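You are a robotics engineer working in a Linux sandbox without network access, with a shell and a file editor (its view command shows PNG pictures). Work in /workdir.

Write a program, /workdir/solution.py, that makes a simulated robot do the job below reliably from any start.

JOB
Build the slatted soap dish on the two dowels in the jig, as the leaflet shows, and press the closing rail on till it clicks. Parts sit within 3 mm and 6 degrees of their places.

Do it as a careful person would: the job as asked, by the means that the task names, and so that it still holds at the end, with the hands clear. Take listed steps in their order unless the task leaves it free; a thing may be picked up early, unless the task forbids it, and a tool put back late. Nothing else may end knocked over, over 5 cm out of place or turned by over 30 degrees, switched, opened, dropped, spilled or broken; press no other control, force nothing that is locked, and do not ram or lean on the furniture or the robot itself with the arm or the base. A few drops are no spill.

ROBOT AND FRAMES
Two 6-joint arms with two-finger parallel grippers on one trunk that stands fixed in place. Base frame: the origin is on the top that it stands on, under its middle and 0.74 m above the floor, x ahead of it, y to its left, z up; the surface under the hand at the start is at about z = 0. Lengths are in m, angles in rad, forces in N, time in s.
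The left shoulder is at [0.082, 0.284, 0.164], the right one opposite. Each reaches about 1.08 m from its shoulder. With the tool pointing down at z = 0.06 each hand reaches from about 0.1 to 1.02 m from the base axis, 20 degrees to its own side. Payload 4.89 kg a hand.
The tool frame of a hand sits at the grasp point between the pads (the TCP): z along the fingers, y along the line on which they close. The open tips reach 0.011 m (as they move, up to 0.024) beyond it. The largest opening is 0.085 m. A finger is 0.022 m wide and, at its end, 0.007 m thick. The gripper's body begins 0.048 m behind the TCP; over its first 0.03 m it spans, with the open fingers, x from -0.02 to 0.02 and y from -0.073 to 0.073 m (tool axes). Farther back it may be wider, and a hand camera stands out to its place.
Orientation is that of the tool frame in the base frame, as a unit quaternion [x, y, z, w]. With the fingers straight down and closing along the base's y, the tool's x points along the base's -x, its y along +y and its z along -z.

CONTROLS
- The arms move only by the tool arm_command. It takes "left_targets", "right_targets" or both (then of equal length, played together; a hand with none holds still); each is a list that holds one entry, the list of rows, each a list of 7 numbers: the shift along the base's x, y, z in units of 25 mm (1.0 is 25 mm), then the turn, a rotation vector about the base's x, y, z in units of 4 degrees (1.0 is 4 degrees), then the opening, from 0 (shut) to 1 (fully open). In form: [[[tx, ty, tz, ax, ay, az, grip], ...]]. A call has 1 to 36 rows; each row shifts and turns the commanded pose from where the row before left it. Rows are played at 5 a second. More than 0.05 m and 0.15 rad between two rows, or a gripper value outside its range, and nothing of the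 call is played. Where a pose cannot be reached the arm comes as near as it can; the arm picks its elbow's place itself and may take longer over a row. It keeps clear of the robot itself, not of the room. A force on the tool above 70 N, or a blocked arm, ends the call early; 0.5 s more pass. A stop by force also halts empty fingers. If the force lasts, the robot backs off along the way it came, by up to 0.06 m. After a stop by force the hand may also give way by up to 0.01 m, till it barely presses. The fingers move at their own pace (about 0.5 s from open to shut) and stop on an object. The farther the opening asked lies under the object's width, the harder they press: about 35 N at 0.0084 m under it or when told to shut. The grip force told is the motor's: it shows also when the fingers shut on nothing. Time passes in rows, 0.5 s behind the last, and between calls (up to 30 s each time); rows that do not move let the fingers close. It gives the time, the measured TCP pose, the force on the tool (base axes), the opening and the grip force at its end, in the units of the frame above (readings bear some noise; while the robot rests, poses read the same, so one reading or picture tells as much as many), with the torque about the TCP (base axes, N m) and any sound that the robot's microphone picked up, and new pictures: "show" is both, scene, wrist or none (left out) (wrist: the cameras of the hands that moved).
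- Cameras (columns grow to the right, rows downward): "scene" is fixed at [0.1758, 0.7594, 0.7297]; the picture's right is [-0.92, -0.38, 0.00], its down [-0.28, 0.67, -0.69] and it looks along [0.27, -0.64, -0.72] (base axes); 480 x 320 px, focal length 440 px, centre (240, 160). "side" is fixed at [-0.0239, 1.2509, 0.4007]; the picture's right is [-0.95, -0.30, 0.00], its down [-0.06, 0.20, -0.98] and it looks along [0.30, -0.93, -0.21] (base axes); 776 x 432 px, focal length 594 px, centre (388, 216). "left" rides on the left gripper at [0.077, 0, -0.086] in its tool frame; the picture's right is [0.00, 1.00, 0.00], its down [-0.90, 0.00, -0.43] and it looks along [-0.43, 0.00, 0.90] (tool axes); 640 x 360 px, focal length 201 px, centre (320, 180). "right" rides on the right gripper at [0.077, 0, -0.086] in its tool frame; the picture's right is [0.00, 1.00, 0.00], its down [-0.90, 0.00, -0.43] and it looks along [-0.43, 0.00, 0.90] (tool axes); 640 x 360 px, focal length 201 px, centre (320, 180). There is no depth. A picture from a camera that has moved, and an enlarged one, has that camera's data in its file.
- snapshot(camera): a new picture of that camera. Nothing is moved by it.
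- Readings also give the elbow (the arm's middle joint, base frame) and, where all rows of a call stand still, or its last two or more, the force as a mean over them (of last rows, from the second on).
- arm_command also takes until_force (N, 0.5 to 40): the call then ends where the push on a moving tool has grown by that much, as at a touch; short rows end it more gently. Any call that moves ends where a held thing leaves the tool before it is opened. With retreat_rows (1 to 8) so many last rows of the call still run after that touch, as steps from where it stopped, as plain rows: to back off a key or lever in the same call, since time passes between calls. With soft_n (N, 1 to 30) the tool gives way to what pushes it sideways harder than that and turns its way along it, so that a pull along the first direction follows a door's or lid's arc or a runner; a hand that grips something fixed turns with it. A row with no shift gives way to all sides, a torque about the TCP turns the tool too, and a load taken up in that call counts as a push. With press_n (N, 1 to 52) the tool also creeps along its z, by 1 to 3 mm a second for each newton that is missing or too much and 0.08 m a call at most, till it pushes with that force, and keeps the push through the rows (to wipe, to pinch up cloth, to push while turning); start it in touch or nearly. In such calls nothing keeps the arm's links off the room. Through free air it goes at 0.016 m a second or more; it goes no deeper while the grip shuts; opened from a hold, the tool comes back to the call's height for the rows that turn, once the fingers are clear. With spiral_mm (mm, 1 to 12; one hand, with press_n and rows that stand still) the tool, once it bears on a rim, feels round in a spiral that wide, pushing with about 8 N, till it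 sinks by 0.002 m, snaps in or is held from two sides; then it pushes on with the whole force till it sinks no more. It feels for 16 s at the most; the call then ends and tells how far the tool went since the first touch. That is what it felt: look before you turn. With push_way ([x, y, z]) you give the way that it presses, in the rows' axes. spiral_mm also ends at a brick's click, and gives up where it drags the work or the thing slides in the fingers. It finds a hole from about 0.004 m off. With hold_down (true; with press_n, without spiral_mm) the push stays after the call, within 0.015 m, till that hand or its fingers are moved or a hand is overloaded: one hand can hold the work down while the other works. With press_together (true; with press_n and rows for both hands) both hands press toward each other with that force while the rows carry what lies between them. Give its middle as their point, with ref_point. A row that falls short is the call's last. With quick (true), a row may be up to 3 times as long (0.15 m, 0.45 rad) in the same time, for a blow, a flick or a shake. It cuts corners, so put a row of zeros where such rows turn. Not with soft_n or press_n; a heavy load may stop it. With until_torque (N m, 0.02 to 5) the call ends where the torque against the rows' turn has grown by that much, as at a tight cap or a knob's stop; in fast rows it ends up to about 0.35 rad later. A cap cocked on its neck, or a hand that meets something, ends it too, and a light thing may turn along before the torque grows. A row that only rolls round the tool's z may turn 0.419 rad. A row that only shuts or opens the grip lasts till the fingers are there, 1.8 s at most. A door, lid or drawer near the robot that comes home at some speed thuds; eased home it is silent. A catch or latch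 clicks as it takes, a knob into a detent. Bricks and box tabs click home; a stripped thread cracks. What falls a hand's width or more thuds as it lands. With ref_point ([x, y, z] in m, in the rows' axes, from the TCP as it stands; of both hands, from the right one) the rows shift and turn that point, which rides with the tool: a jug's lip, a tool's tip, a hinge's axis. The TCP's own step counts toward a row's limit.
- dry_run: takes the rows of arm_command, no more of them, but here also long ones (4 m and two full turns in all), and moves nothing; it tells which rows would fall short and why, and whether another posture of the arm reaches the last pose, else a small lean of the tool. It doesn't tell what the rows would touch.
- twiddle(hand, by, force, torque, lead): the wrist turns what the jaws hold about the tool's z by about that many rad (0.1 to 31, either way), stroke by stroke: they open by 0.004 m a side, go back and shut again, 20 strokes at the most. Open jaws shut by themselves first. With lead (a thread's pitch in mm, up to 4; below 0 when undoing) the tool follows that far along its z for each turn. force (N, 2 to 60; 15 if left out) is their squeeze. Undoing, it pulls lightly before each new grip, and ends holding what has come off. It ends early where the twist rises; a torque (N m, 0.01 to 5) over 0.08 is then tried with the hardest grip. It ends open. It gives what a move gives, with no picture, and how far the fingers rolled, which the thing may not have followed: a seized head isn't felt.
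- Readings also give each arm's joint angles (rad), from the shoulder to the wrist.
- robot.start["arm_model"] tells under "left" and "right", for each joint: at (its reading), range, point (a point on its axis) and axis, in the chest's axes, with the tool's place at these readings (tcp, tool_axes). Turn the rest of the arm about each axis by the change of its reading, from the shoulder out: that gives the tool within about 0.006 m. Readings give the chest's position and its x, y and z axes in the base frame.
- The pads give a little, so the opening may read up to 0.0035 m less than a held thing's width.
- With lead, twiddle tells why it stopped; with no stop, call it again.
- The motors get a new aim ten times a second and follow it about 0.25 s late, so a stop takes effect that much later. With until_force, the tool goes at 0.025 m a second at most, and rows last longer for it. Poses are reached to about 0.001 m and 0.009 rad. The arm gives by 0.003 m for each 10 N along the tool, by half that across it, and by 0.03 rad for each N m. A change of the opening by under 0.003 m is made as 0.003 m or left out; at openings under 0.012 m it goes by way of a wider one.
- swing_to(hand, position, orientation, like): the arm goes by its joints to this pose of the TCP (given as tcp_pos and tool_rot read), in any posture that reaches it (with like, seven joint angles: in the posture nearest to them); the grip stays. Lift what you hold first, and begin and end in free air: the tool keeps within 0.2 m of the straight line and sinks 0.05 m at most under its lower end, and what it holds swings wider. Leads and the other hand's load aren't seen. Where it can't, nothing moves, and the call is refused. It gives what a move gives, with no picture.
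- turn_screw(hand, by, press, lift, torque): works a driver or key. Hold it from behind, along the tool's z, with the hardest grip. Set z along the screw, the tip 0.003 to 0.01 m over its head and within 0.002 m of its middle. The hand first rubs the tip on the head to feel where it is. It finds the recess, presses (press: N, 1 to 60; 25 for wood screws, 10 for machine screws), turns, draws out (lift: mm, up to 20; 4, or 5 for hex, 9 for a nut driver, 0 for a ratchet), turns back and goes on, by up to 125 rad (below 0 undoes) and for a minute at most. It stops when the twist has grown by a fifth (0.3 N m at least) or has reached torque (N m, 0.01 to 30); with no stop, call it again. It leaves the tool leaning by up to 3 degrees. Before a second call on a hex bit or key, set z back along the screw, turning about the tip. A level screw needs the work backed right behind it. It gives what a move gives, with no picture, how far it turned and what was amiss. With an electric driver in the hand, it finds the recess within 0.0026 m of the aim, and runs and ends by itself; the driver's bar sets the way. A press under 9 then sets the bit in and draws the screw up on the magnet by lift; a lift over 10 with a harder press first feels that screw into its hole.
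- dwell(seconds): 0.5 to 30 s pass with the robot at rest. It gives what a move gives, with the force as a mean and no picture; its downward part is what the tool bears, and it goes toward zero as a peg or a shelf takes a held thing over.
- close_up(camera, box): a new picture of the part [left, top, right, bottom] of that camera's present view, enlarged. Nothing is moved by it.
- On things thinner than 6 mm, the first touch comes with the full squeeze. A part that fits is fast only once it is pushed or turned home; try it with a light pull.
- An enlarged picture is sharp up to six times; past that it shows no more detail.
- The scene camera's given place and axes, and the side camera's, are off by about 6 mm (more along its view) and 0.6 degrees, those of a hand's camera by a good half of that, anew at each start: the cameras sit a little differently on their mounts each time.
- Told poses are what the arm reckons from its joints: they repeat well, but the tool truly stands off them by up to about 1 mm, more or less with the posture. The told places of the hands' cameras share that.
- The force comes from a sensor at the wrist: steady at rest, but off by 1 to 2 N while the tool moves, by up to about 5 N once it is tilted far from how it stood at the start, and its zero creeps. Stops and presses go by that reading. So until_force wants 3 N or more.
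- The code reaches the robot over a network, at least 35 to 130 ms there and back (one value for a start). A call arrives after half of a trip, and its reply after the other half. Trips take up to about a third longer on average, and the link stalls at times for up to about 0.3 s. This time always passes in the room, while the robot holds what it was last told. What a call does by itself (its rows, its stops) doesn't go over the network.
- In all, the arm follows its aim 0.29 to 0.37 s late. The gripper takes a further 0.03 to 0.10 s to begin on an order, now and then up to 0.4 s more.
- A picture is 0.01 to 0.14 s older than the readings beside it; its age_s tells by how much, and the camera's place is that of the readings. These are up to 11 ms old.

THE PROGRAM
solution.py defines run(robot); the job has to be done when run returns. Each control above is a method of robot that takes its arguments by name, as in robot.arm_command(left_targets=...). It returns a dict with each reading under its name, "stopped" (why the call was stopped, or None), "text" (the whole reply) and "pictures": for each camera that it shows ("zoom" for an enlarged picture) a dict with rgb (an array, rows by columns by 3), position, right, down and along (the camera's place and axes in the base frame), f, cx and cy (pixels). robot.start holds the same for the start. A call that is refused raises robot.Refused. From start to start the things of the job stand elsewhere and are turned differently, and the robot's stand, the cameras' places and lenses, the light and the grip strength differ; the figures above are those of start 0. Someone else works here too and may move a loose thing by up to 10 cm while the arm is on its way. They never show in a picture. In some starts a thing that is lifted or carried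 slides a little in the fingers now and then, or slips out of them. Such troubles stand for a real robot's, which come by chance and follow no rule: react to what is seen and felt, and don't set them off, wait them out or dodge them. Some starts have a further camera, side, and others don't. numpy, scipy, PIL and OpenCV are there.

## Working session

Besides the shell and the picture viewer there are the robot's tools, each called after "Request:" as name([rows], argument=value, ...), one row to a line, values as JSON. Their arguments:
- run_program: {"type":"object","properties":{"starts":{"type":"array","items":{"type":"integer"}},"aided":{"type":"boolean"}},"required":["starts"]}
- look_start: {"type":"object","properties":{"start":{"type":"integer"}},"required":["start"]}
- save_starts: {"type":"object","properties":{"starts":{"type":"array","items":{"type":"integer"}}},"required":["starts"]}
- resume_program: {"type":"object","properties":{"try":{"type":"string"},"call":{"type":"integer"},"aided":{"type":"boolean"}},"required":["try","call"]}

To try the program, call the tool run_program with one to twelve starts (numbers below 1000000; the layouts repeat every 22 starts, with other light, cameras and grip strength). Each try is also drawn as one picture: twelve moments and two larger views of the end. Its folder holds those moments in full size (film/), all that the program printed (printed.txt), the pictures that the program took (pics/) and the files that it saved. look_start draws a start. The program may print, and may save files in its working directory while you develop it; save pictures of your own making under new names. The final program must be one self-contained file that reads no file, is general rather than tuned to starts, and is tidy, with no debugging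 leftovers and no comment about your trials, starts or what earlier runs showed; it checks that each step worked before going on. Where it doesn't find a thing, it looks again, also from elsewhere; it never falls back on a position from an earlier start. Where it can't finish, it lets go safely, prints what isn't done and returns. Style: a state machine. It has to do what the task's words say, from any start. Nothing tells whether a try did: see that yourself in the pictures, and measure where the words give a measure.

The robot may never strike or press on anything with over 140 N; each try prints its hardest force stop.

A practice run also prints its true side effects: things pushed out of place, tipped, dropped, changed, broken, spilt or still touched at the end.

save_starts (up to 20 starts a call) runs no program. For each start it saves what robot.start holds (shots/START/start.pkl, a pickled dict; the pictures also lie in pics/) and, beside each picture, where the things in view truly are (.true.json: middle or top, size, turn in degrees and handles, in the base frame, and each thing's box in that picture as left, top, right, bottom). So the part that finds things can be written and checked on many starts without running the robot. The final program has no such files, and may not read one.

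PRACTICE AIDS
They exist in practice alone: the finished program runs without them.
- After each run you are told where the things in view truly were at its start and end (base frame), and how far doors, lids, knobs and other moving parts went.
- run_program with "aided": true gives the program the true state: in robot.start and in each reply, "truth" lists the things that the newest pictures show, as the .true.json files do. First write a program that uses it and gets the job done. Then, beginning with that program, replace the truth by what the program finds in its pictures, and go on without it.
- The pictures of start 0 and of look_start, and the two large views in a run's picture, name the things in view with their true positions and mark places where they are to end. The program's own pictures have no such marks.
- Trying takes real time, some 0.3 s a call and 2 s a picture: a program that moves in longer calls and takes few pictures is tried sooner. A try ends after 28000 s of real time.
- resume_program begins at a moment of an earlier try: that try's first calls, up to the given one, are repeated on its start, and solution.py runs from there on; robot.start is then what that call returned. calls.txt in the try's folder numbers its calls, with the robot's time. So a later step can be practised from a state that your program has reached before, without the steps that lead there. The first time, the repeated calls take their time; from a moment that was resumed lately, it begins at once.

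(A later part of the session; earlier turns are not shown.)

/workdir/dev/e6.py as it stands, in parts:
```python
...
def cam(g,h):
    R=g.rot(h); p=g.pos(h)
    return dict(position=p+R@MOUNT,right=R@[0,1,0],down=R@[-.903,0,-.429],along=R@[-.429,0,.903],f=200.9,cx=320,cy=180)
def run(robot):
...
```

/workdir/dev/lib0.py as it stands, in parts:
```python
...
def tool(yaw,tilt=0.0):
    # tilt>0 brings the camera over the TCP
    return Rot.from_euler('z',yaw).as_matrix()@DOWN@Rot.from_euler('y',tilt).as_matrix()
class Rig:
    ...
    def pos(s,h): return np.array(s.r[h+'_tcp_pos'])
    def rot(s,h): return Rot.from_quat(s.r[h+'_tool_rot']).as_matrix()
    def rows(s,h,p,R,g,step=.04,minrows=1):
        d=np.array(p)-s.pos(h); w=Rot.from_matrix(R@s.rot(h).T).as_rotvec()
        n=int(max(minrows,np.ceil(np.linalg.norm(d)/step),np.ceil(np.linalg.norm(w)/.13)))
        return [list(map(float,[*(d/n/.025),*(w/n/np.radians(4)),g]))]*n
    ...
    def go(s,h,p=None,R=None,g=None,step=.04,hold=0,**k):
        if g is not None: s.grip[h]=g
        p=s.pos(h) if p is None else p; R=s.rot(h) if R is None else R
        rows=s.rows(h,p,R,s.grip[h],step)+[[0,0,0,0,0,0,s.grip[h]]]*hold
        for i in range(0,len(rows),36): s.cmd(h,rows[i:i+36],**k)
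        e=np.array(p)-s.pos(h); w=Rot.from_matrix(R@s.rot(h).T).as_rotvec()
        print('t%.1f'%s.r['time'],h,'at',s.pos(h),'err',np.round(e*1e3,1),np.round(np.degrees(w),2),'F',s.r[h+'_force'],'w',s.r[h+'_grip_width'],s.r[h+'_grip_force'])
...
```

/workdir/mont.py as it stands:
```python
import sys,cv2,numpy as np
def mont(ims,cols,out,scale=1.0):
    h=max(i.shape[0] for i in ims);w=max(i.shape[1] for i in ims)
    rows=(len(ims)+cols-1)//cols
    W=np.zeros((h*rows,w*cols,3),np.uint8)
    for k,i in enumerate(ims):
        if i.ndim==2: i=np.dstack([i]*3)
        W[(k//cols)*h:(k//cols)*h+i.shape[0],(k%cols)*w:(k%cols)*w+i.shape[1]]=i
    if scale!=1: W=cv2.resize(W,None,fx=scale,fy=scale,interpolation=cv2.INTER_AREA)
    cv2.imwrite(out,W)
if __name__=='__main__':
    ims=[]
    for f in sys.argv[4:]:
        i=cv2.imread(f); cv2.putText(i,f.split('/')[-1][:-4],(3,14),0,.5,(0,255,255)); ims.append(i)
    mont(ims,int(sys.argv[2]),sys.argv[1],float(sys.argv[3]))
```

View /workdir/pics/m.png

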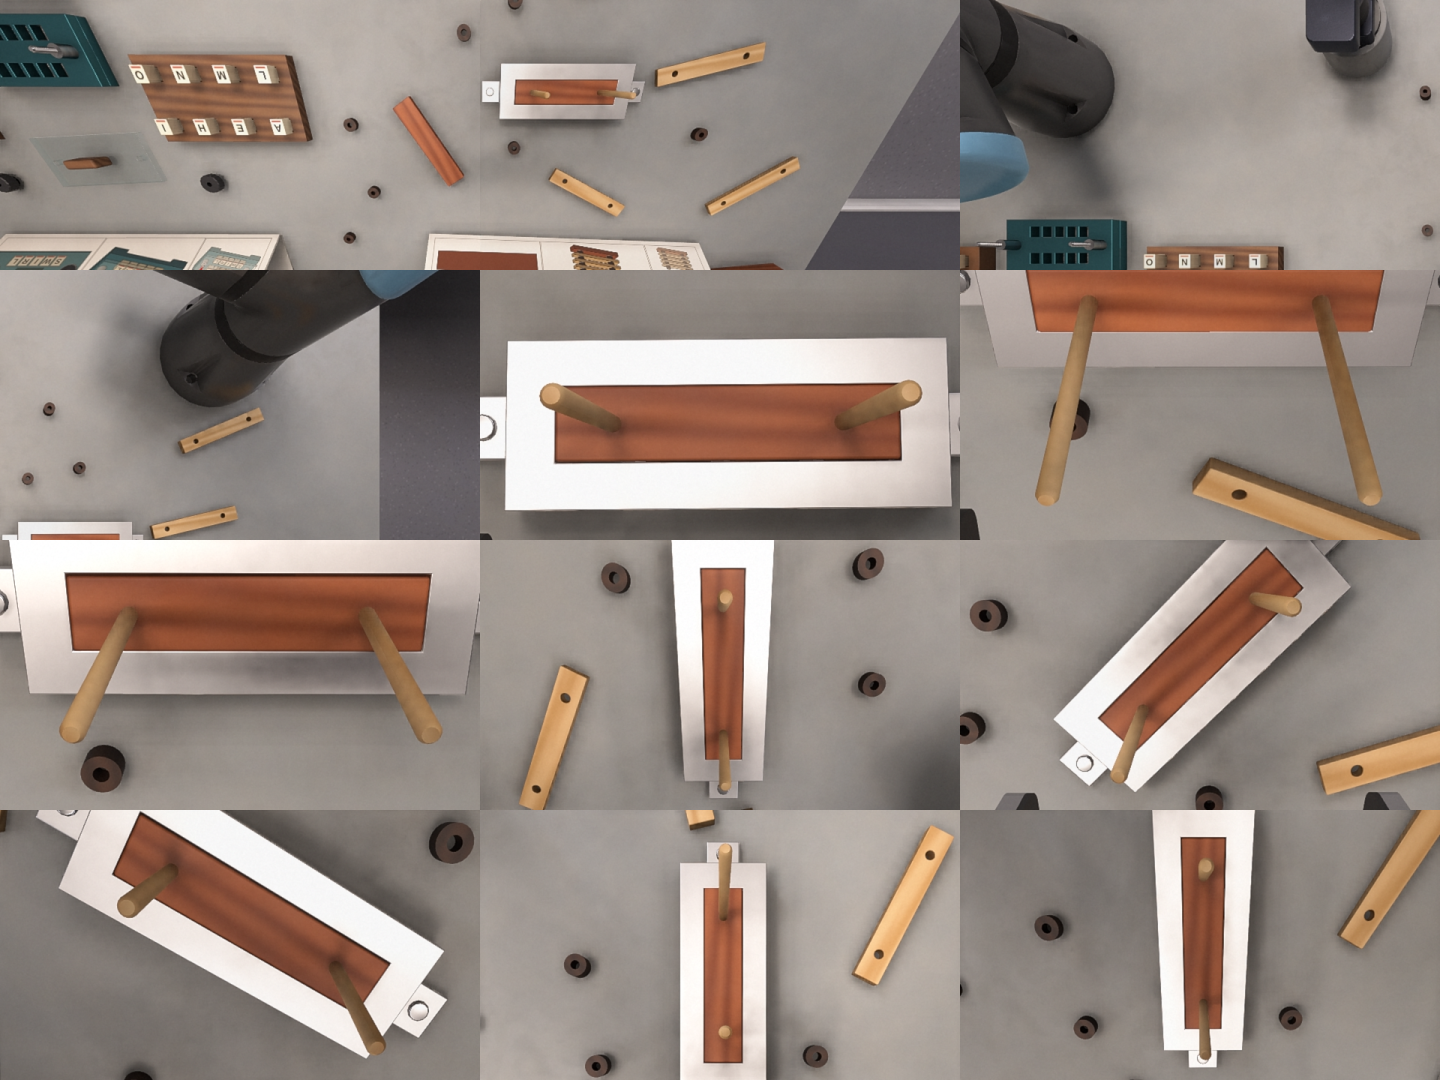

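```bash
cd /workdir
cat > dev/e7.py <<'E'
import io,sys,re
def run(robot):
    g=Rig(robot); h='left'
    out=open('out.txt','w'); so=sys.stdout; sys.stdout=out
    g.go('right',[*g.pos('right')[:2],0.38]); g.go('right',[0.35,-0.7,0.38],tool(-.8))
    g.go(h,[*g.pos(h)[:2],0.36])
    g.go(h,[0.4,0.3,0.2],tool(0),g=.4,hold=3)
    def dry(steps,o=.4):
        p,R=g.pos(h),g.rot(h); rows=[]
        for q,yaw,tilt,roll in steps:
            Q=tool(yaw,tilt)@Rot.from_euler('z',roll).as_matrix(); w=Rot.from_matrix(Q@R.T).as_rotvec()
            rows.append([*map(float,(q-p)/.025),*map(float,w/np.radians(4)),o]); p,R=q,Q
        t=robot.dry_run(left_targets=[rows])['text']
        if t.startswith('every'): return 'ok'
        m=re.search(r'short: row ([\d, ]+) \(row \d: (.*?); short by ([\d.]+)',t)
        return (m.group(1).replace(', ','')+m.group(2)[-4].strip()+m.group(3)[3:]) if m else t
    B=np.array([.06,.42,0])
    for x,y,yaw in ((.17,.428,-67),(.117,.311,7),(.17,.42,-90),(.17,.42,90),(.06,.31,0),(.06,.31,180)):
        P=np.array([x,y,0]); ya=np.radians(yaw); u=np.array([np.cos(ya),np.sin(ya),0])
        if yaw==180: ya=-np.pi
        for off in (.04,.05):
            res=[]
            for tilt in (45,52,60,68):
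                tl=np.radians(tilt); R=tool(ya,tl)
                G=P+off*u+[0,0,.002]-R@[-.011,0,.024]
                H=G-.05*R[:,2]; rad=(H-B)*[1,1,0]
                gate=B+rad/np.linalg.norm(rad)*max(np.linalg.norm(rad),.3)+[0,0,.16]
                res.append(dry([(gate,ya/2,tl,0),(gate,ya,tl,0),(H,ya,tl,0),(G,ya,tl,0)]))
            print('>',x,y,yaw,off,*res)
    for r in (.095,.11,.125):
        res=[]
        for ya in (0,-.4):
          for tilt in (30,40,50,60):
            tl=np.radians(tilt); R=tool(ya,tl)
            G=B+[r,0,.002]-R@[-.011,0,.024]; H=G+[0,0,.04]; gate=B+[.3,0,.16]
            res.append(dry([(gate,ya/2,tl,0),(gate,ya,tl,0),(H,ya,tl,0),(G,ya,tl,0)],.1))
        print('> radial',r,*res)
    sys.stdout=so; out.close()
E
cat dev/lib0.py dev/e7.py > solution.py
```

```text
(no output)
```

Request:
run_program(starts=[8])

```text
start 8: the program ran to its end; ended at 14 s after 76 calls; force stops 0; side effects: none; picture: runs/010_start8/film.png
truly, at the start (base frame, m): spacer ring middle [0.367, -0.049, 0.005], turned 164.0 degrees; spacer ring middle [0.531, -0.083, 0.005], turned 160.0 degrees; dish slat middle [0.459, 0.272, 0.004], turned 63.0 degrees; spacer ring middle [0.075, 0.097, 0.005], turned 84.0 degrees; spacer ring middle [0.237, 0.156, 0.005], turned -6.0 degrees; dish slat middle [0.17, 0.428, 0.004], turned -67.0 degrees; spacer ring middle [0.268, 0.1, 0.005], turned -81.0 degrees; spacer ring middle [0.222, 0.229, 0.005], turned 157.0 degrees; dish slat middle [0.299, 0.39, 0.004], turned -77.0 degrees; spacer ring middle [0.377, 0.405, 0.005], turned 97.0 degrees; spacer ring middle [0.139, 0.186, 0.005], turned 155.0 degrees; dish slat middle [0.449, 0.504, 0.004], turned -54.0 degrees; spacer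 ring middle [0.395, 0.163, 0.005], turned -120.0 degrees; spacer ring middle [0.457, -0.033, 0.005], turned 179.0 degrees; closing rail middle [0.39, 0.052, 0.006], turned -147.0 degrees; leaflet middle [0.628, 0.247, 0.133], turned -92.0 degrees
truly, at the end (base frame, m): spacer ring middle [0.367, -0.049, 0.005], turned 164.0 degrees; spacer ring middle [0.531, -0.083, 0.005], turned 160.0 degrees; dish slat middle [0.459, 0.272, 0.004], turned 63.0 degrees; spacer ring middle [0.237, 0.156, 0.005], turned -6.0 degrees; dish slat middle [0.17, 0.428, 0.004], turned -67.0 degrees; spacer ring middle [0.268, 0.1, 0.005], turned -81.0 degrees; spacer ring middle [0.222, 0.229, 0.005], turned 157.0 degrees; dish slat middle [0.299, 0.39, 0.004], turned -77.0 degrees; spacer ring middle [0.377, 0.405, 0.005], turned 97.0 degrees; spacer ring middle [0.139, 0.186, 0.005], turned 155.0 degrees; dish slat middle [0.449, 0.504, 0.004], turned -54.0 degrees; spacer ring middle [0.395, 0.163, 0.005], turned -120.0 degrees; spacer ring middle [0.457, -0.033, 0.005], turned 179.0 degrees; closing rail middle [0.39, 0.052, 0.006], turned -147.0 degrees; dowelled rail middle [0.328, 0.22, 0.059], turned -90.0 degrees; leaflet middle [0.628, 0.247, 0.133], turned -92.0 degrees
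```

```bash
cd /workdir; d=$(ls -d runs/* | tail -1); grep '^>' $d/out.txt
```

```text
> 0.17 0.428 -67 0.04 ok ok ok ok
> 0.17 0.428 -67 0.05 ok ok ok ok
> 0.117 0.311 7 0.04 4b06 ok ok ok
> 0.117 0.311 7 0.05 ok ok ok ok
> 0.17 0.42 -90 0.04 4b35 4b26 4b17 4b09
> 0.17 0.42 -90 0.05 4b24 4b13 4b05 ok
> 0.17 0.42 90 0.04 34b12 4b39 4b13 ok
> 0.17 0.42 90 0.05 4b51 4b28 ok ok
> 0.06 0.31 0 0.04 34b12 4b39 4b33 4b25
> 0.06 0.31 0 0.05 4b51 4b28 ok ok
> 0.06 0.31 180 0.04 1234b84 1234b96 1234b06 1234b14
> 0.06 0.31 180 0.05 1234b88 1234b01 1234b1 1234b19
> radial 0.095 34b29 34b26 34b23 34b2 34b32 34b3 34b27 34b23
> radial 0.11 34b13 34b09 34b06 34b03 34b16 34b13 34b1 34b05
> radial 0.125 ok ok ok ok ok ok ok ok
```

```bash
cd /workdir
mkdir -p src; cat > src/a_head.py <<'E'
"""Builds the slatted soap dish on the two dowels in the jig."""
from dataclasses import dataclass, replace

import cv2
import numpy as np
from scipy.ndimage import gaussian_filter1d, map_coordinates
from scipy.spatial.transform import Rotation

# The kit (m). The long axis of a bar is its x, its holes run along its z.
SIZE = {"ring": (0.016, 0.016, 0.010), "slat": (0.120, 0.019, 0.008), "rail": (0.120, 0.026, 0.012)}
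LEAFLET_ORDER = ["ring", "ring", "slat"] * 4 + ["ring", "ring", "rail"]
BASE_TOP = 0.0203
DOWEL_OFFSET = 0.040
DOWEL_RADIUS = 0.003
DOWEL_LENGTH = 0.0902
DOWEL_TIP_RADIUS = 0.002
DOWEL_TAPER = 0.002
JIG_SIZE = (0.200, 0.060)

# The hand, in its tool frame.
CAMERA_AT = np.array([0.077, 0.0, -0.086])
CAMERA_AXES = np.array([[0.0, -0.903, -0.4296], [1.0, 0.0, 0.0], [0.0, -0.4296, 0.903]])
UP = np.array([0.0, 0.0, 1.0])
E
cat > src/b_geom.py <<'E'


# ---------------------------------------------------------------- geometry

def turn(vector):
    """The rotation matrix of a rotation vector."""
    return cv2.Rodrigues(np.asarray(vector, float))[0]


def turn_between(new, old):
    """The rotation vector that carries one orientation into another."""
    return Rotation.from_matrix(new @ old.T).as_rotvec()


def heading(yaw):
    return np.array([np.cos(yaw), np.sin(yaw), 0.0])


def wrap(angle, centre=0.0, period=2 * np.pi):
    """The equivalent of an angle that lies nearest to centre."""
    return centre + (angle - centre + period / 2) % period - period / 2


def circle(radius, z, count=40):
    a = np.linspace(0, 2 * np.pi, count, endpoint=False)
    return np.column_stack([radius * np.cos(a), radius * np.sin(a), np.full(count, z)])


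def box(size):
    return np.array([[x, y, z] for x in (-0.5, 0.5) for y in (-0.5, 0.5) for z in (-0.5, 0.5)]) * size


def solid(kind):
    """The corners of a part's convex shape, about its middle."""
    length, width, height = SIZE[kind]
    if kind == "ring":
        return np.vstack([circle(width / 2, -height / 2), circle(width / 2, height / 2)])
    return box((length, width, height))


def dowel_solid(side, start=0.0):
    """A dowel from the height start up, about the middle of the base rail's top."""
    rims = [circle(DOWEL_RADIUS, start), circle(DOWEL_RADIUS, DOWEL_LENGTH - DOWEL_TAPER),
            circle(DOWEL_TIP_RADIUS, DOWEL_LENGTH)]
    return np.vstack(rims) + [side * DOWEL_OFFSET, 0, 0]


@dataclass
class Body:
    """A rigid thing and its pose in the base frame."""
    kind: str
    pos: np.ndarray
    rot: np.ndarray
    support: float = 0.0

    @property
    def yaw(self):
        axis = self.rot[:, 1] if abs(self.rot[2, 0]) > 0.7 else self.rot[:, 0]
        return np.arctan2(axis[1], axis[0])

    def place(self, points):
        return np.asarray(points) @ self.rot.T + self.pos

    def corners(self):
        return self.place(solid(self.kind))

    def moved(self, step):
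        """The body shifted by step[:3] and turned about its middle by step[3:]."""
        return replace(self, pos=self.pos + step[:3], rot=turn(step[3:]) @ self.rot)


@dataclass
class Camera:
    """A pinhole camera; the columns of axes are the picture's right, down and along."""
    pos: np.ndarray
    axes: np.ndarray
    f: float
    centre: np.ndarray

    def corrected(self, mount):
        """The camera shifted by mount[:3] and turned by mount[3:], both in its own axes."""
        return replace(self, pos=self.pos + self.axes @ mount[:3], axes=self.axes @ turn(mount[3:]))

    def project(self, points):
        local = (np.asarray(points) - self.pos) @ self.axes
        return self.centre + self.f * local[..., :2] / np.maximum(local[..., 2:], 1e-3)

    def on_plane(self, pixels, z):
        """Where the lines of sight through the pixels meet the level plane at height z."""
        xy = (np.asarray(pixels, float) - self.centre) / self.f
        rays = np.concatenate([xy, np.ones_like(xy[..., :1])], -1) @ self.axes.T
        return self.pos + rays * (z - self.pos[2]) / np.minimum(rays[..., 2:], -1e-3)

    def scale(self, point):
        """Pixels to the metre at a point."""
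        return self.f / max((point - self.pos) @ self.axes[:, 2], 1e-3)
E
cat > src/c_edges.py <<'E'


# ---------------------------------------------------------------- outlines in pictures

class View:
    """A picture, white-balanced on its grey surfaces, with the camera that took it."""

    def __init__(self, picture, mount):
        axes = np.column_stack([picture["right"], picture["down"], picture["along"]])
        self.told = Camera(np.array(picture["position"], float), Rotation.from_matrix(axes).as_matrix(),
                           picture["f"], np.array([picture["cx"], picture["cy"]]) - 0.5)
        self.camera = self.told.corrected(mount)
        rgb = cv2.GaussianBlur(picture["rgb"].astype(np.float32), (0, 0), 0.7)
        sample = rgb[::4, ::4].reshape(-1, 3)
        grey = sample[(np.ptp(sample, axis=1) < 0.25 * sample.max(1)) & (sample.min(1) > 50)]
        white = np.median(grey, axis=0) if len(grey) > 100 else np.full(3, 128.0, np.float32)
        self.rgb = rgb / white
        red, green, blue = cv2.split(self.rgb)
        self.warmth = (red - blue) / (red + green + blue + 0.15)
        self.darkness = -0.25 * np.log(blue + 0.25)
        self.yellowness = (green - blue) / np.maximum(red - blue, 0.02)

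    def contrast(self, kind):
        """An image in which a thing of this kind is brighter than what lies round it."""
        return self.darkness if kind == "ring" else self.warmth

    def contains(self, pixels, margin=0.0):
        high = np.array(self.rgb.shape[1::-1]) - 1 - margin
        return np.all((pixels >= margin) & (pixels <= high), axis=-1)


def sample(image, pixels):
    return map_coordinates(image, [pixels[..., 1], pixels[..., 0]], order=1, mode="nearest")


def hull_of(pixels):
    return cv2.convexHull(pixels.astype(np.float32), returnPoints=False)[:, 0]


def covered(pixels, corners, margin=0.0):
    """Which pixels lie within the convex hull of some corner pixels, widened by a margin."""
    hull = corners[hull_of(corners)]
    sides = np.roll(hull, -1, 0) - hull
    normals = np.column_stack([sides[:, 1], -sides[:, 0]]) / (np.linalg.norm(sides, axis=1)[:, None] + 1e-9)
    return np.all(pixels @ normals.T - np.sum(hull * normals, 1) < margin, axis=-1)


def silhouette(camera, body, corners):
    """Evenly spaced points (body frame) on a convex solid's outline, and its outward normals in the picture."""
    pixels = camera.project(body.place(corners))
    first = hull_of(pixels)
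    second = np.roll(first, -1)
    sides = pixels[second] - pixels[first]
    lengths = np.linalg.norm(sides, axis=1) + 1e-9
    ends = np.cumsum(lengths)
    count = int(np.clip(ends[-1] / 2.5, 24, 300))
    along = (np.arange(count) + 0.5) / count * ends[-1]
    side = np.searchsorted(ends, along)
    share = (1 - (ends[side] - along) / lengths[side])[:, None]
    normals = np.column_stack([sides[side, 1], -sides[side, 0]]) / lengths[side, None]
    return corners[first[side]] * (1 - share) + corners[second[side]] * share, normals


@dataclass
class Edges:
    """Points of a body's outline, each with the edge that was found for it in a picture."""
    points: np.ndarray
    normals: np.ndarray
    found: np.ndarray
    clear: np.ndarray

    def misfit(self, camera, body):
        """How far the outline lies outside the edges, in metres."""
        gaps = np.sum((camera.project(body.place(self.points)) - self.found) * self.normals, 1)
        return gaps / camera.scale(body.pos)


def find_edges(image, camera, body, points, normals, reach):
    """Looks along each normal, as far as reach (m), for the step from the thing to its background."""
    pixels = camera.project(body.place(points))
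    span = max(reach * camera.scale(body.pos), 2.0)
    offsets = np.arange(-np.ceil(span) - 3, np.ceil(span) + 3.1, 0.5)
    lines = pixels[:, None] + offsets[None, :, None] * normals[:, None]
    tangents = normals[:, None, ::-1] * [1, -1]
    profiles = np.mean([sample(image, lines + t * tangents) for t in (-1.2, 0.0, 1.2)], axis=0)
    slopes = -2 * gaussian_filter1d(profiles, 1.6, axis=1, order=1, mode="nearest")
    preference = np.where(np.abs(offsets) <= span, 1 - 0.5 * (offsets / span) ** 2, 0)
    best = np.clip(np.argmax(slopes * preference, axis=1), 1, len(offsets) - 2)
    before, peak, after = (slopes[np.arange(len(best)), best + k] for k in (-1, 0, 1))
    shift = np.clip(0.5 * (before - after) / np.minimum(before - 2 * peak + after, -1e-9), -1, 1)
    found = pixels + (offsets[best] + 0.5 * shift)[:, None] * normals
    return Edges(points, normals, found, peak > 0.008)


def solve(residuals, count, tolerance, prior):
    """Robust least squares over count small parameters, which prior (1 / their spread) holds near zero."""
    x = np.zeros(count)
    base = residuals(x)
    jacobian = np.column_stack([(residuals(step) - base) / 1e-5 for step in np.eye(count) * 1e-5])
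    for _ in range(5):
        gaps = base + jacobian @ x
        weights = 1 / (1 + (gaps / tolerance) ** 2) ** 2 / tolerance ** 2
        normal = jacobian.T @ (jacobian * weights[:, None]) + np.diag(np.square(prior))
        x = -np.linalg.solve(normal, jacobian.T @ (weights * base))
    return x


def trace_part(view, part, reach, shown=None):
    """The edges of a part; shown tells which points (base frame) nothing hides."""
    points, normals = silhouette(view.camera, part, solid(part.kind))
    keep = view.contains(view.camera.project(part.place(points)), 2)
    if shown is not None:
        keep &= shown(part.place(points))
    return find_edges(view.contrast(part.kind), view.camera, part, points[keep], normals[keep], reach)


def trace_jig(view, jig, reach, start=None):
    """The edges of the base rail and its dowels, or, given a start height, of the dowels from there up."""
    camera = view.camera
    rail = box((*SIZE["rail"][:2], 0.001)) - 0.0005 * UP
    solids = [rail, dowel_solid(-1, start or 0.0), dowel_solid(1, start or 0.0)]
    margin = 0.002 * camera.scale(jig.pos)
    points, normals = [], []
    for corners in solids if start is None else solids[1:]:
        rim, outward = silhouette(camera, jig, corners)
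        pixels = camera.project(jig.place(rim))
        keep = view.contains(pixels, 2)
        if start is not None:
            keep &= rim[:, 2] > start + 1e-4
        for other in solids:
            if other is not corners:
                keep &= ~covered(pixels, camera.project(jig.place(other)), margin)
        points.append(rim[keep])
        normals.append(outward[keep])
    return find_edges(view.warmth, camera, jig, np.vstack(points), np.vstack(normals), reach)


def fit(body, views, trace, freedom, reaches):
    """Fits a body's pose to its edges in the views.

    The rows of freedom are the motions (shift, turn) that are open to it, each as large as
    it is likely to be. The result's support is the share of its outline that the edges bear out.
    """
    freedom = np.asarray(freedom, float)
    sizes = np.linalg.norm(freedom, axis=1)
    ways = freedom / sizes[:, None]
    pixel = 1 / min(view.camera.scale(body.pos) for view in views)
    for reach in reaches:
        edges = [(view.camera, trace(view, body, reach)) for view in views]
        if sum(e.clear.sum() for _, e in edges) < 10:
            return replace(body, support=0.0)

        def residuals(x):
            trial = body.moved(x @ ways)
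            return np.concatenate([e.misfit(camera, trial)[e.clear] for camera, e in edges])

        body = body.moved(solve(residuals, len(ways), max(reach / 2.5, 0.6 * pixel), 1 / sizes) @ ways)
    near = [e.clear & (np.abs(e.misfit(camera, body)) < max(0.0004, pixel)) for camera, e in edges]
    return replace(body, support=float(np.concatenate(near).mean()))


ANY_WAY = np.diag([0.01, 0.01, 0.01, 0.05, 0.05, 0.2])
UPRIGHT = ANY_WAY[[0, 1, 2, 5]]
ON_TABLE = ANY_WAY[[0, 1, 5]]


def calibrate(views, jig):
    """Finds how the camera sits on its mount, and the jig's pose, from views of the jig from several sides."""
    seen = []
    for view in views:
        own = fit(jig, [view], trace_jig, UPRIGHT, (0.012, 0.008, 0.004, 0.002))
        own = fit(own, [view], trace_jig, ANY_WAY, (0.002, 0.001, 0.0007))
        if own.support > 0.6:
            seen.append((view.told, trace_jig(view, own, 0.0007)))
    if len(seen) < 5:
        return np.zeros(6), replace(jig, support=0.0)
    mount = np.zeros(6)
    for tolerance in (0.01, 0.003, 0.001, 0.0005, 0.0004):

        def residuals(x):
            trial = jig.moved(x[6:])
            return np.concatenate([e.misfit(told.corrected(mount + x[:6]), trial)[e.clear] for told, e in seen])

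        step = solve(residuals, 12, tolerance, np.full(12, 20.0))
        mount, jig = mount + step[:6], jig.moved(step[6:])
    return mount, replace(jig, support=float(np.mean(np.abs(residuals(np.zeros(12))) < 0.0005)))
E
cat > dev/t_cal.py <<'E'
import pickle,glob,time
exec(''.join(open(f).read() for f in sorted(glob.glob('src/[a-c]_*.py'))))
np.set_printoptions(precision=2,suppress=True,linewidth=150)
from scipy.optimize import least_squares
for s in (0,1,2,3,7,8,9,10,11):
    L=pickle.load(open(f'runs/009_start{s}/log.pkl','rb'))
    J=[t for t in L[-1]['things'] if t['name']=='dowelled rail'][0]
    views=[View(l['pic'],np.zeros(6)) for l in L if l['tag']=='jig']
    j0=Body('jig',np.array([*J['centre'][:2],BASE_TOP]),turn([0,0,-np.pi/2]))
    t=time.time(); mount,jig=calibrate(views,j0); t=time.time()-t
    for v in views: v.camera=v.told.corrected(mount)
    print(s,'%.1fs'%t,'mount',mount[:3]*1e3,np.degrees(mount[3:]),'jig',(jig.pos-j0.pos)*1e3,np.degrees(turn_between(jig.rot,j0.rot)),'sup %.2f'%jig.support)
    E=[trace_jig(v,jig,.001) for v in views]
    r=[e.misfit(v.camera,jig)[e.clear]*1e3 for v,e in zip(views,E)]
    print('   mad',np.array([np.median(np.abs(x)) for x in r]),'tips',end=' ')
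    for v in views:
        b=fit(jig,[v],lambda a,b,c:trace_jig(a,b,c,.06),ANY_WAY[[0,1]],(.001,.0007)); print(((b.pos-jig.pos)*1e3)[:2],end='')
    # shape check
    P=np.vstack([e.points[e.clear] for e in E]); R=np.concatenate(r)
    dz=P[:,2]
    print('\n   bias rail %.2f shaft %.2f rim %.2f tip %.2f'%(np.median(R[dz<1e-4]),np.median(R[(dz>.01)&(dz<.085)]),np.median(R[(dz>.088)&(dz<.0885)]),np.median(R[dz>.0901])))
E
python3 dev/t_cal.py
```

```text
0 1.7s mount [-1.89 -2.21 -6.72] [-0.25  0.1  -0.22] jig [-0.21  0.78 -0.85] [0.07 0.15 0.02] sup 0.91
   mad [0.41 0.1  0.12 0.12 0.15 0.18 0.25 0.08] tips [-0.54  0.06][0.26 0.03][-0.05 -0.01][0.06 0.82][-0.09  0.27][ 0.08 -0.09][-0.45  0.64][0.18 0.31]
   bias rail -0.08 shaft 0.07 rim -0.06 tip -0.39
1 1.7s mount [ 0.49 -0.64  4.04] [-0.44  0.3   0.12] jig [ 0.18  0.66 -0.94] [-0.07  0.1  -0.16] sup 0.93
   mad [0.22 0.11 0.09 0.05 0.13 0.11 0.05 0.06] tips [-0.69  0.02][0.04 0.03][ 0.03 -0.07][-0.15  0.96][-0.05  0.1 ][-0.07  0.14][0.01 0.81][ 0.29 -0.11]
   bias rail -0.03 shaft 0.12 rim -0.13 tip -0.60
2 1.2s mount [ 3.86 -2.16  2.78] [-0.13  0.15 -0.07] jig [ 0.38  0.54 -1.04] [-0.04  0.02  0.23] sup 0.92
   mad [0.21 0.12 0.17 0.08 0.11 0.09 0.11 0.07] tips [-0.87 -0.39][0.21 0.06][-0.19 -0.16][0.   0.32][-0.27  0.05][ 0.19 -0.18][-0.25  0.6 ][ 0.33 -0.13]
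   bias rail -0.07 shaft 0.15 rim 0.05 tip -0.52
3 1.4s mount [-1.44  0.13  0.84] [-0.12 -0.02  0.13] jig [ 0.35 -0.61 -0.52] [ 0.04 -0.03 -0.26] sup 0.94
   mad [0.25 0.07 0.16 0.11 0.15 0.19 0.2  0.1 ] tips [-0.4   0.24][ 0.28 -0.01][-0.01  0.03][-0.16  0.7 ][-0.14  0.15][-0.02  0.12][0.16 0.76][0.37 0.06]
   bias rail -0.06 shaft 0.17 rim -0.06 tip -0.74
7 1.5s mount [ 1.4   3.3  -2.55] [ 0.33 -0.    0.18] jig [ 0.12  0.59 -0.07] [0.03 0.02 0.13] sup 0.91
   mad [0.17 0.15 0.18 0.1  0.15 0.18 0.12 0.12] tips [-0.21  0.12][-0.13 -0.  ][0.34 0.09][ 0.07 -0.01][0.23 0.02][ 0.03 -0.01][-0.05  0.17][-0.33  0.06]
   bias rail -0.08 shaft 0.13 rim -0.07 tip 0.06
8 1.5s mount [-2.64 -1.59 -6.93] [-0.08  0.11  0.21] jig [ 0.57 -0.75 -0.8 ] [-0.01  0.1  -0.09] sup 0.97
   mad [0.23 0.13 0.14 0.14 0.17 0.15 0.17 0.11] tips [-0.77  0.2 ][0.08 0.  ][-0.01  0.01][-0.15  0.16][-0.31  0.31][ 0.06 -0.03][-0.04  0.9 ][0.22 0.45]
   bias rail -0.10 shaft 0.07 rim -0.01 tip -0.14
9 1.5s mount [ 0.71 -0.16 -3.6 ] [-0.19  0.15 -0.3 ] jig [-0.48 -0.26 -0.24] [-0.11  0.1   0.22] sup 0.94
   mad [0.24 0.11 0.18 0.24 0.16 0.2  0.22 0.28] tips [-0.63  0.05][ 0.14 -0.04][0.01 0.06][-0.15  0.19][-0.14  0.  ][ 0.15 -0.05][-0.04  0.36][-0.09  0.1 ]
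   bias rail -0.18 shaft 0.05 rim 0.08 tip -0.03
10 1.4s mount [-3.59 -3.97 -0.33] [-0.34  0.05 -0.01] jig [ 0.4   0.88 -0.1 ] [0.   0.06 0.24] sup 0.89
   mad [0.23 0.09 0.17 0.17 0.17 0.25 0.27 0.26] tips [-0.26 -0.13][ 0.32 -0.  ][-0.12  0.08][0.09 0.08][ 0.14 -0.23][ 0.01 -0.02][-0.09  0.56][ 0.11 -0.05]
   bias rail -0.22 shaft 0.13 rim -0.04 tip -0.24
11 1.5s mount [-3.04 -4.04 -2.7 ] [-0.27  0.34  0.06] jig [-0.93 -0.59 -0.61] [-0.1   0.13  0.27] sup 0.94
   mad [0.31 0.1  0.16 0.21 0.17 0.19 0.23 0.18] tips [-0.64  0.1 ][ 0.02 -0.02][0.1  0.08][-0.01 -0.02][-0.18  0.05][ 0.09 -0.15][-0.28  0.34][-0.27 -0.16]
   bias rail -0.14 shaft 0.07 rim 0.00 tip -0.44
```

```bash
cd /workdir
cat > dev/t_shape.py <<'E'
import pickle,glob,time
exec(''.join(open(f).read() for f in sorted(glob.glob('src/[a-c]_*.py'))))
from mont import mont
np.set_printoptions(precision=2,suppress=True,linewidth=150)
tiles=[]
for s in (0,1,3,7,9):
    L=pickle.load(open(f'runs/009_start{s}/log.pkl','rb'))
    J=[t for t in L[-1]['things'] if t['name']=='dowelled rail'][0]
    pics=[l['pic'] for l in L if l['tag']=='jig']
    views=[View(p,np.zeros(6)) for p in pics]
    j0=Body('jig',np.array([*J['centre'][:2],BASE_TOP]),turn([0,0,-np.pi/2]))
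    mount,jig=calibrate(views,j0)
    for k in (0,1,2,3,6):
        v=views[k]; v.camera=v.told.corrected(mount)
        own=fit(jig,[v],trace_jig,ANY_WAY,(.002,.001,.0007))
        c=v.camera.project(own.place([-DOWEL_OFFSET,0,DOWEL_LENGTH-.002])); Z=5; h=22
        o=np.round(c).astype(int)-h
        M=np.array([[Z,0,-o[0]*Z],[0,Z,-o[1]*Z]],float)
        t=cv2.warpAffine(pics[k]['rgb'][...,::-1].copy(),M,(2*h*Z,2*h*Z),flags=cv2.INTER_CUBIC)
        for p in v.camera.project(own.place(dowel_solid(-1)[40:])): cv2.circle(t,tuple(((p-o)*Z).round().astype(int).tolist()),1,(255,0,0),-1)
        tiles.append(t)
mont(tiles,5,'pics/m.png')
E
PYTHONPATH=. python3 dev/t_shape.py
```

```text
Traceback (most recent call last):
  File "/workdir/dev/t_shape.py", line 2, in <module>
    exec(''.join(open(f).read() for f in sorted(glob.glob('src/[a-c]_*.py'))))
    ~~~~^^^^^^^^^^^^^^^^^^^^^^^^^^^^^^^^^^^^^^^^^^^^^^^^^^^^^^^^^^^^^^^^^^^^^^
  File "<string>", line 4, in <module>
ModuleNotFoundError: No module named 'cv2'
```

View /workdir/pics/m.png

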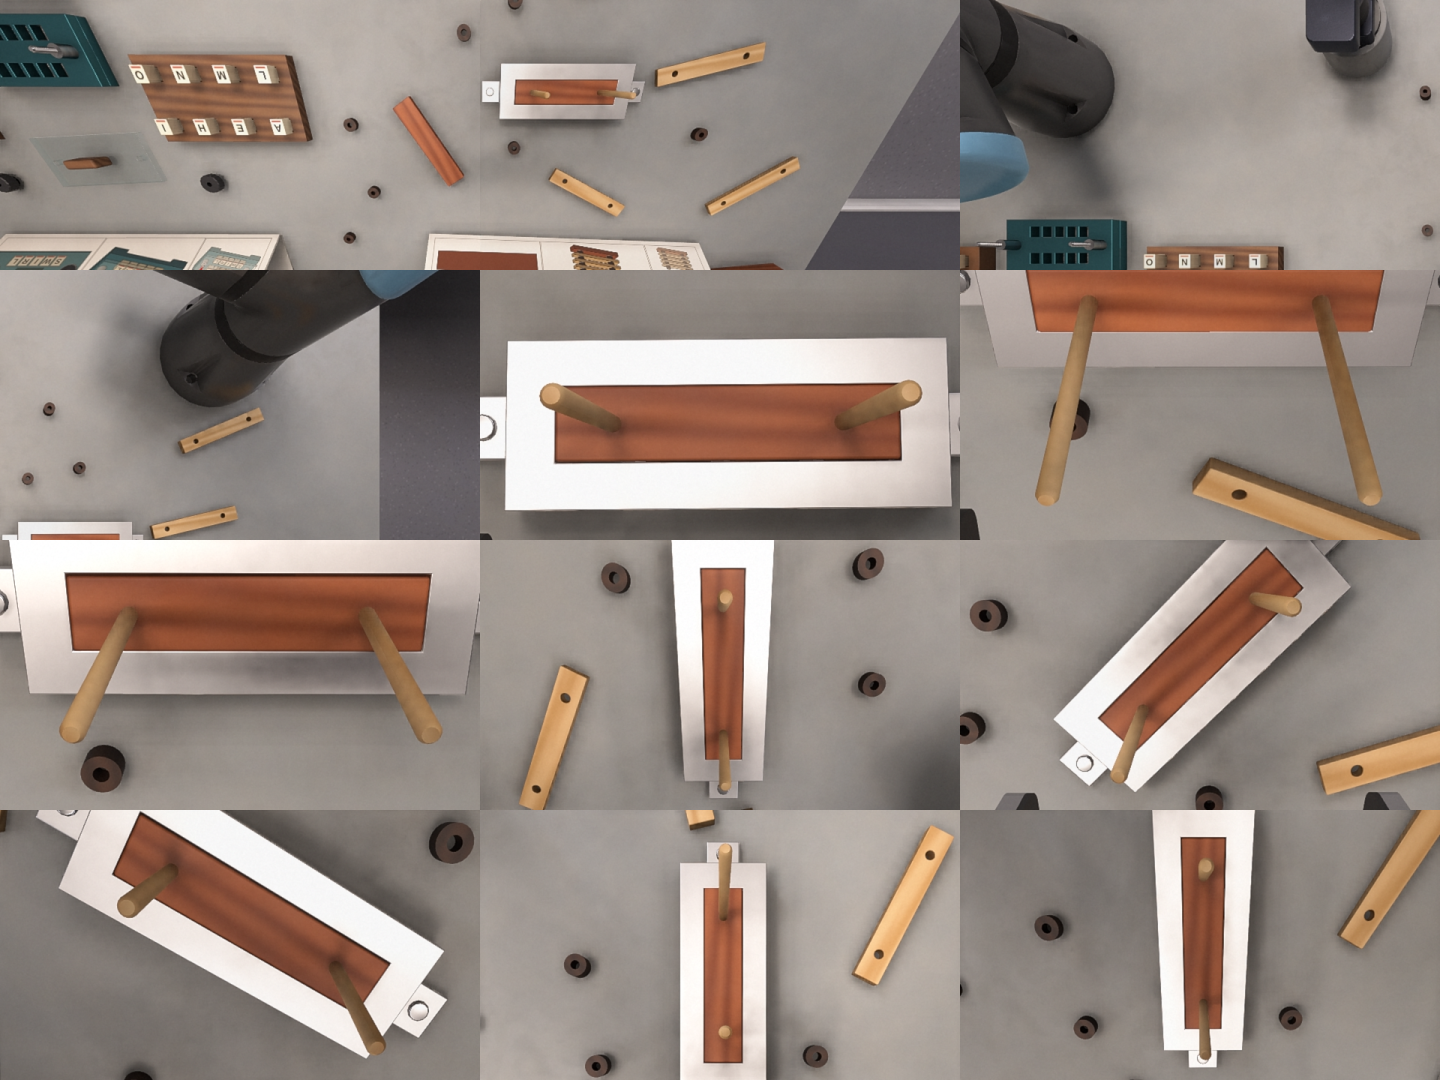

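```bash
cd /workdir
cat > dev/load.py <<'E'
import pickle,glob,time,sys
sys.path.insert(0,'/workdir')
from mont import mont
for _f in sorted(glob.glob('/workdir/src/[a-y]_*.py')): exec(compile(open(_f).read(),_f,'exec'))
np.set_printoptions(precision=2,suppress=True,linewidth=150)
E
sed -i '1,4d' dev/t_shape.py; sed -i "1i exec(open('dev/load.py').read())" dev/t_shape.py; sed -i 's/for s in (0,1,3,7,9)/for s in (0,1,7)/' dev/t_shape.py; python3 dev/t_shape.py && echo ok
```

```text
ok
```

View /workdir/pics/m.png

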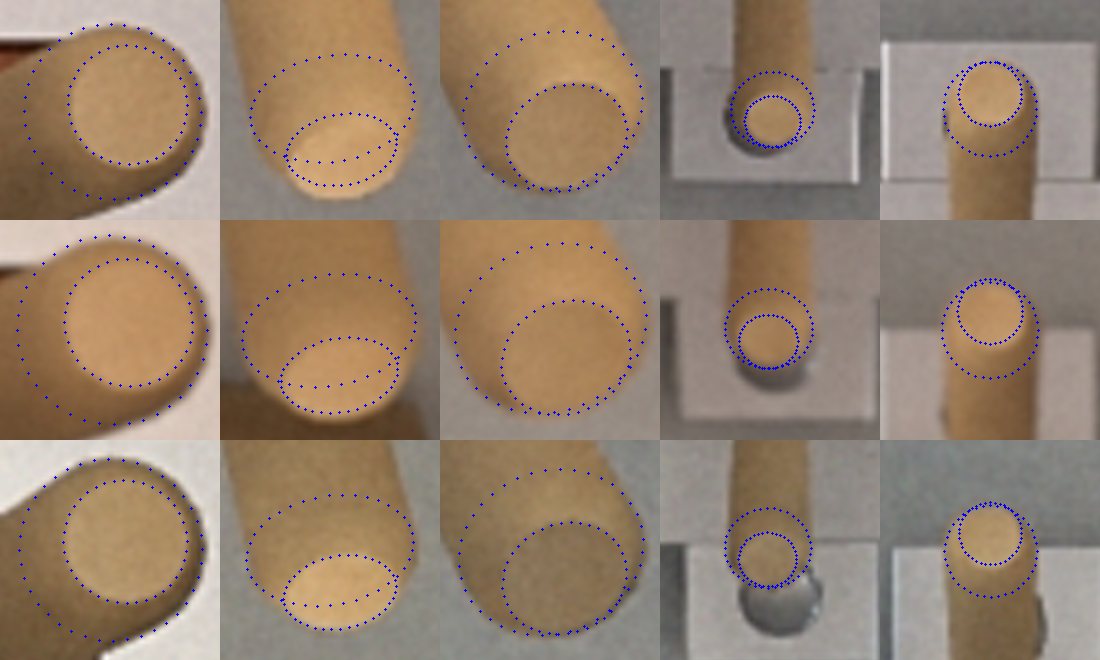

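```bash
cd /workdir; cat > dev/t_shape2.py <<'E'
exec(open('dev/load.py').read())
from scipy.optimize import least_squares
for s in (0,1,2,3,7,8,9,11):
    L=pickle.load(open(f'runs/009_start{s}/log.pkl','rb'))
    J=[t for t in L[-1]['things'] if t['name']=='dowelled rail'][0]
    pics=[l['pic'] for l in L if l['tag']=='jig']
    views=[View(p,np.zeros(6)) for p in pics]
    j0=Body('jig',np.array([*J['centre'][:2],BASE_TOP]),turn([0,0,-np.pi/2]))
    mount,jig=calibrate(views,j0)
    E=[]
    for v in views:
        v.camera=v.told.corrected(mount)
        own=fit(jig,[v],trace_jig,ANY_WAY,(.002,.001,.0007))
        E.append(trace_jig(v,own,.001))
    def res(x,free,split=False):
        x=x*1e-3; out=[]
        for k,(v,e) in enumerate(zip(views,E)):
            c=v.told.corrected(mount+x[:6]); c=replace(c,f=c.f*(1+x[12]*free[0]))
            P=e.points.copy(); d=P[:,2]>1e-4
            P[d,2]*=1+x[13]/.09*free[1]; P[d,0]+=np.sign(P[d,0])*x[14]*free[2]
            r=replace(e,points=P).misfit(c,jig.moved(x[6:12]))+np.where(d,x[15],x[16])
            out.append(r[e.clear]*1e3)
        return out if split else np.concatenate(out+[x*10])
    for free in ((0,1,0),(1,1,1)):
        r=least_squares(res,np.zeros(17),args=(free,),loss='cauchy',f_scale=.2)
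        x=r.x
        print(s,'cost %.1f'%r.cost,'f,len,sp,b',x[12:],'mount',(mount[:3]*1e3+x[:3]),'z %.2f'%((jig.pos[2]-BASE_TOP)*1e3+x[8]),'mad',np.array([np.median(np.abs(q)) for q in res(x,free,True)]))
E
python3 dev/t_shape2.py
```

```text
0 cost 16.2 f,len,sp,b [-0.    2.19  0.   -0.07  0.26] mount [-2.04 -1.11 -7.23] z -1.90 mad [0.07 0.08 0.07 0.07 0.07 0.03 0.09 0.11]
0 cost 15.7 f,len,sp,b [ 0.09  2.29 -0.08 -0.07  0.24] mount [-2.03 -0.92 -7.04] z -1.90 mad [0.1  0.05 0.06 0.06 0.07 0.02 0.08 0.11]
1 cost 18.4 f,len,sp,b [-0.    2.05  0.   -0.14  0.11] mount [0.14 0.1  3.66] z -1.33 mad [0.14 0.07 0.11 0.06 0.08 0.09 0.1  0.11]
1 cost 18.3 f,len,sp,b [ 3.74  2.14 -0.02 -0.14  0.09] mount [0.13 0.22 2.99] z -1.30 mad [0.14 0.07 0.11 0.05 0.09 0.09 0.09 0.11]
2 cost 20.4 f,len,sp,b [-0.    2.08  0.   -0.17  0.16] mount [ 4.05 -0.99  2.16] z -1.47 mad [0.13 0.11 0.04 0.05 0.07 0.05 0.2  0.09]
2 cost 19.7 f,len,sp,b [ 5.15  2.19 -0.07 -0.17  0.13] mount [ 3.97 -0.6   1.34] z -1.39 mad [0.11 0.11 0.05 0.05 0.06 0.04 0.19 0.09]
3 cost 17.6 f,len,sp,b [ 0.    2.36 -0.   -0.15  0.23] mount [-1.8  1.1  0.4] z -1.45 mad [0.07 0.08 0.08 0.05 0.11 0.03 0.29 0.09]
3 cost 17.3 f,len,sp,b [ 1.79  2.44 -0.06 -0.15  0.21] mount [-1.82  1.33  0.21] z -1.42 mad [0.08 0.07 0.07 0.05 0.1  0.04 0.3  0.08]
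7 cost 24.6 f,len,sp,b [-0.    1.49 -0.   -0.15  0.17] mount [ 1.46  3.73 -3.02] z -0.75 mad [0.1  0.18 0.07 0.07 0.08 0.06 0.09 0.13]
7 cost 22.7 f,len,sp,b [-0.87  1.33  0.19 -0.1   0.21] mount [ 1.4   3.48 -3.32] z -0.82 mad [0.09 0.08 0.06 0.07 0.08 0.05 0.09 0.1 ]
8 cost 15.8 f,len,sp,b [-0.    1.89 -0.   -0.1   0.21] mount [-2.77 -0.42 -7.51] z -1.47 mad [0.08 0.06 0.08 0.05 0.07 0.06 0.14 0.07]
8 cost 15.4 f,len,sp,b [-7.15  1.81 -0.08 -0.11  0.21] mount [-2.75 -0.59 -5.83] z -1.50 mad [0.09 0.06 0.07 0.05 0.07 0.06 0.14 0.07]
9 cost 13.2 f,len,sp,b [ 0.    1.99 -0.   -0.06  0.35] mount [ 0.67  1.05 -4.43] z -1.33 mad [0.06 0.08 0.05 0.08 0.08 0.07 0.06 0.13]
9 cost 12.7 f,len,sp,b [-3.14  2.04 -0.09 -0.07  0.35] mount [ 0.63  1.11 -3.62] z -1.35 mad [0.06 0.08 0.05 0.08 0.08 0.07 0.06 0.12]
11 cost 17.4 f,len,sp,b [ 0.    2.21  0.   -0.09  0.29] mount [-3.33 -2.76 -3.44] z -1.52 mad [0.11 0.08 0.08 0.05 0.06 0.02 0.1  0.11]
11 cost 17.2 f,len,sp,b [ 3.24  2.25  0.06 -0.09  0.3 ] mount [-3.38 -2.71 -4.28] z -1.52 mad [0.1  0.07 0.07 0.05 0.06 0.03 0.1  0.09]
```

```bash
cd /workdir; sed -i 's/^BASE_TOP = .*/BASE_TOP = 0.0205/; s/^DOWEL_LENGTH = .*/DOWEL_LENGTH = 0.090/' src/a_head.py
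sed -e 's/P\[d,0\]+=np.sign(P\[d,0\])\*x\[14\]\*free\[2\]/P[P[:,2]<-1e-4,2]*=1+x[14]*1e3*free[2]/' -e 's/for free in ((0,1,0),(1,1,1))/for free in ((0,0,1),(0,1,1))/' dev/t_shape2.py > dev/t_shape3.py; python3 dev/t_shape3.py
```

```text
0 cost 23.3 f,len,sp,b [-0.    0.    0.94 -0.04  0.18] mount [-1.92 -1.58 -7.16] z -1.76 mad [0.15 0.06 0.06 0.05 0.06 0.02 0.1  0.08]
0 cost 15.8 f,len,sp,b [-0.    2.19  0.61 -0.07  0.22] mount [-2.03 -1.12 -7.23] z -1.93 mad [0.09 0.06 0.05 0.06 0.07 0.03 0.09 0.09]
1 cost 27.0 f,len,sp,b [-0.   -0.    0.18 -0.1   0.06] mount [ 0.36 -0.57  3.87] z -1.33 mad [0.17 0.07 0.1  0.06 0.1  0.09 0.08 0.08]
1 cost 18.4 f,len,sp,b [ 0.    2.33 -0.33 -0.14  0.12] mount [0.14 0.11 3.66] z -1.60 mad [0.14 0.06 0.09 0.06 0.08 0.09 0.11 0.12]
2 cost 28.6 f,len,sp,b [ 0.    0.    0.72 -0.12  0.08] mount [ 3.93 -1.9   2.4 ] z -1.41 mad [0.16 0.07 0.07 0.04 0.05 0.04 0.14 0.07]
2 cost 20.5 f,len,sp,b [ 0.    2.22  0.22 -0.17  0.15] mount [ 4.05 -1.    2.17] z -1.61 mad [0.14 0.1  0.05 0.05 0.07 0.05 0.2  0.08]
3 cost 27.0 f,len,sp,b [-0.   -0.    1.16 -0.12  0.13] mount [-1.87  0.8   0.51] z -1.15 mad [0.09 0.05 0.07 0.05 0.12 0.03 0.27 0.06]
3 cost 17.0 f,len,sp,b [ 0.    2.32  0.79 -0.15  0.18] mount [-1.82  1.09  0.4 ] z -1.41 mad [0.08 0.05 0.06 0.04 0.11 0.03 0.28 0.08]
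7 cost 29.6 f,len,sp,b [-0.    0.    1.11 -0.09  0.07] mount [ 1.42  3.48 -2.8 ] z -0.03 mad [0.1  0.13 0.09 0.07 0.09 0.06 0.08 0.12]
7 cost 24.4 f,len,sp,b [-0.    1.95 -0.68 -0.14  0.21] mount [ 1.5   3.73 -2.95] z -1.24 mad [0.1  0.16 0.1  0.07 0.08 0.07 0.09 0.15]
8 cost 23.0 f,len,sp,b [ 0.   -0.   -0.17 -0.07  0.19] mount [-2.61 -1.18 -7.35] z -1.60 mad [0.1  0.06 0.06 0.05 0.07 0.06 0.14 0.06]
8 cost 15.1 f,len,sp,b [-0.    2.24 -0.63 -0.1   0.25] mount [-2.74 -0.46 -7.48] z -1.84 mad [0.07 0.04 0.07 0.05 0.07 0.06 0.15 0.09]
9 cost 23.0 f,len,sp,b [-0.   -0.    0.2  -0.02  0.31] mount [ 0.8   0.44 -4.25] z -1.35 mad [0.1  0.08 0.05 0.07 0.08 0.08 0.07 0.12]
9 cost 13.9 f,len,sp,b [-0.    2.24 -0.19 -0.06  0.36] mount [ 0.67  1.06 -4.43] z -1.57 mad [0.06 0.09 0.04 0.08 0.09 0.07 0.06 0.14]
11 cost 25.4 f,len,sp,b [ 0.   -0.   -0.53 -0.06  0.27] mount [-3.19 -3.74 -3.09] z -1.63 mad [0.1  0.06 0.06 0.07 0.06 0.06 0.08 0.13]
11 cost 16.1 f,len,sp,b [ 0.    2.61 -0.93 -0.09  0.34] mount [-3.31 -2.8  -3.43] z -1.93 mad [0.07 0.06 0.07 0.07 0.07 0.02 0.1  0.12]
```

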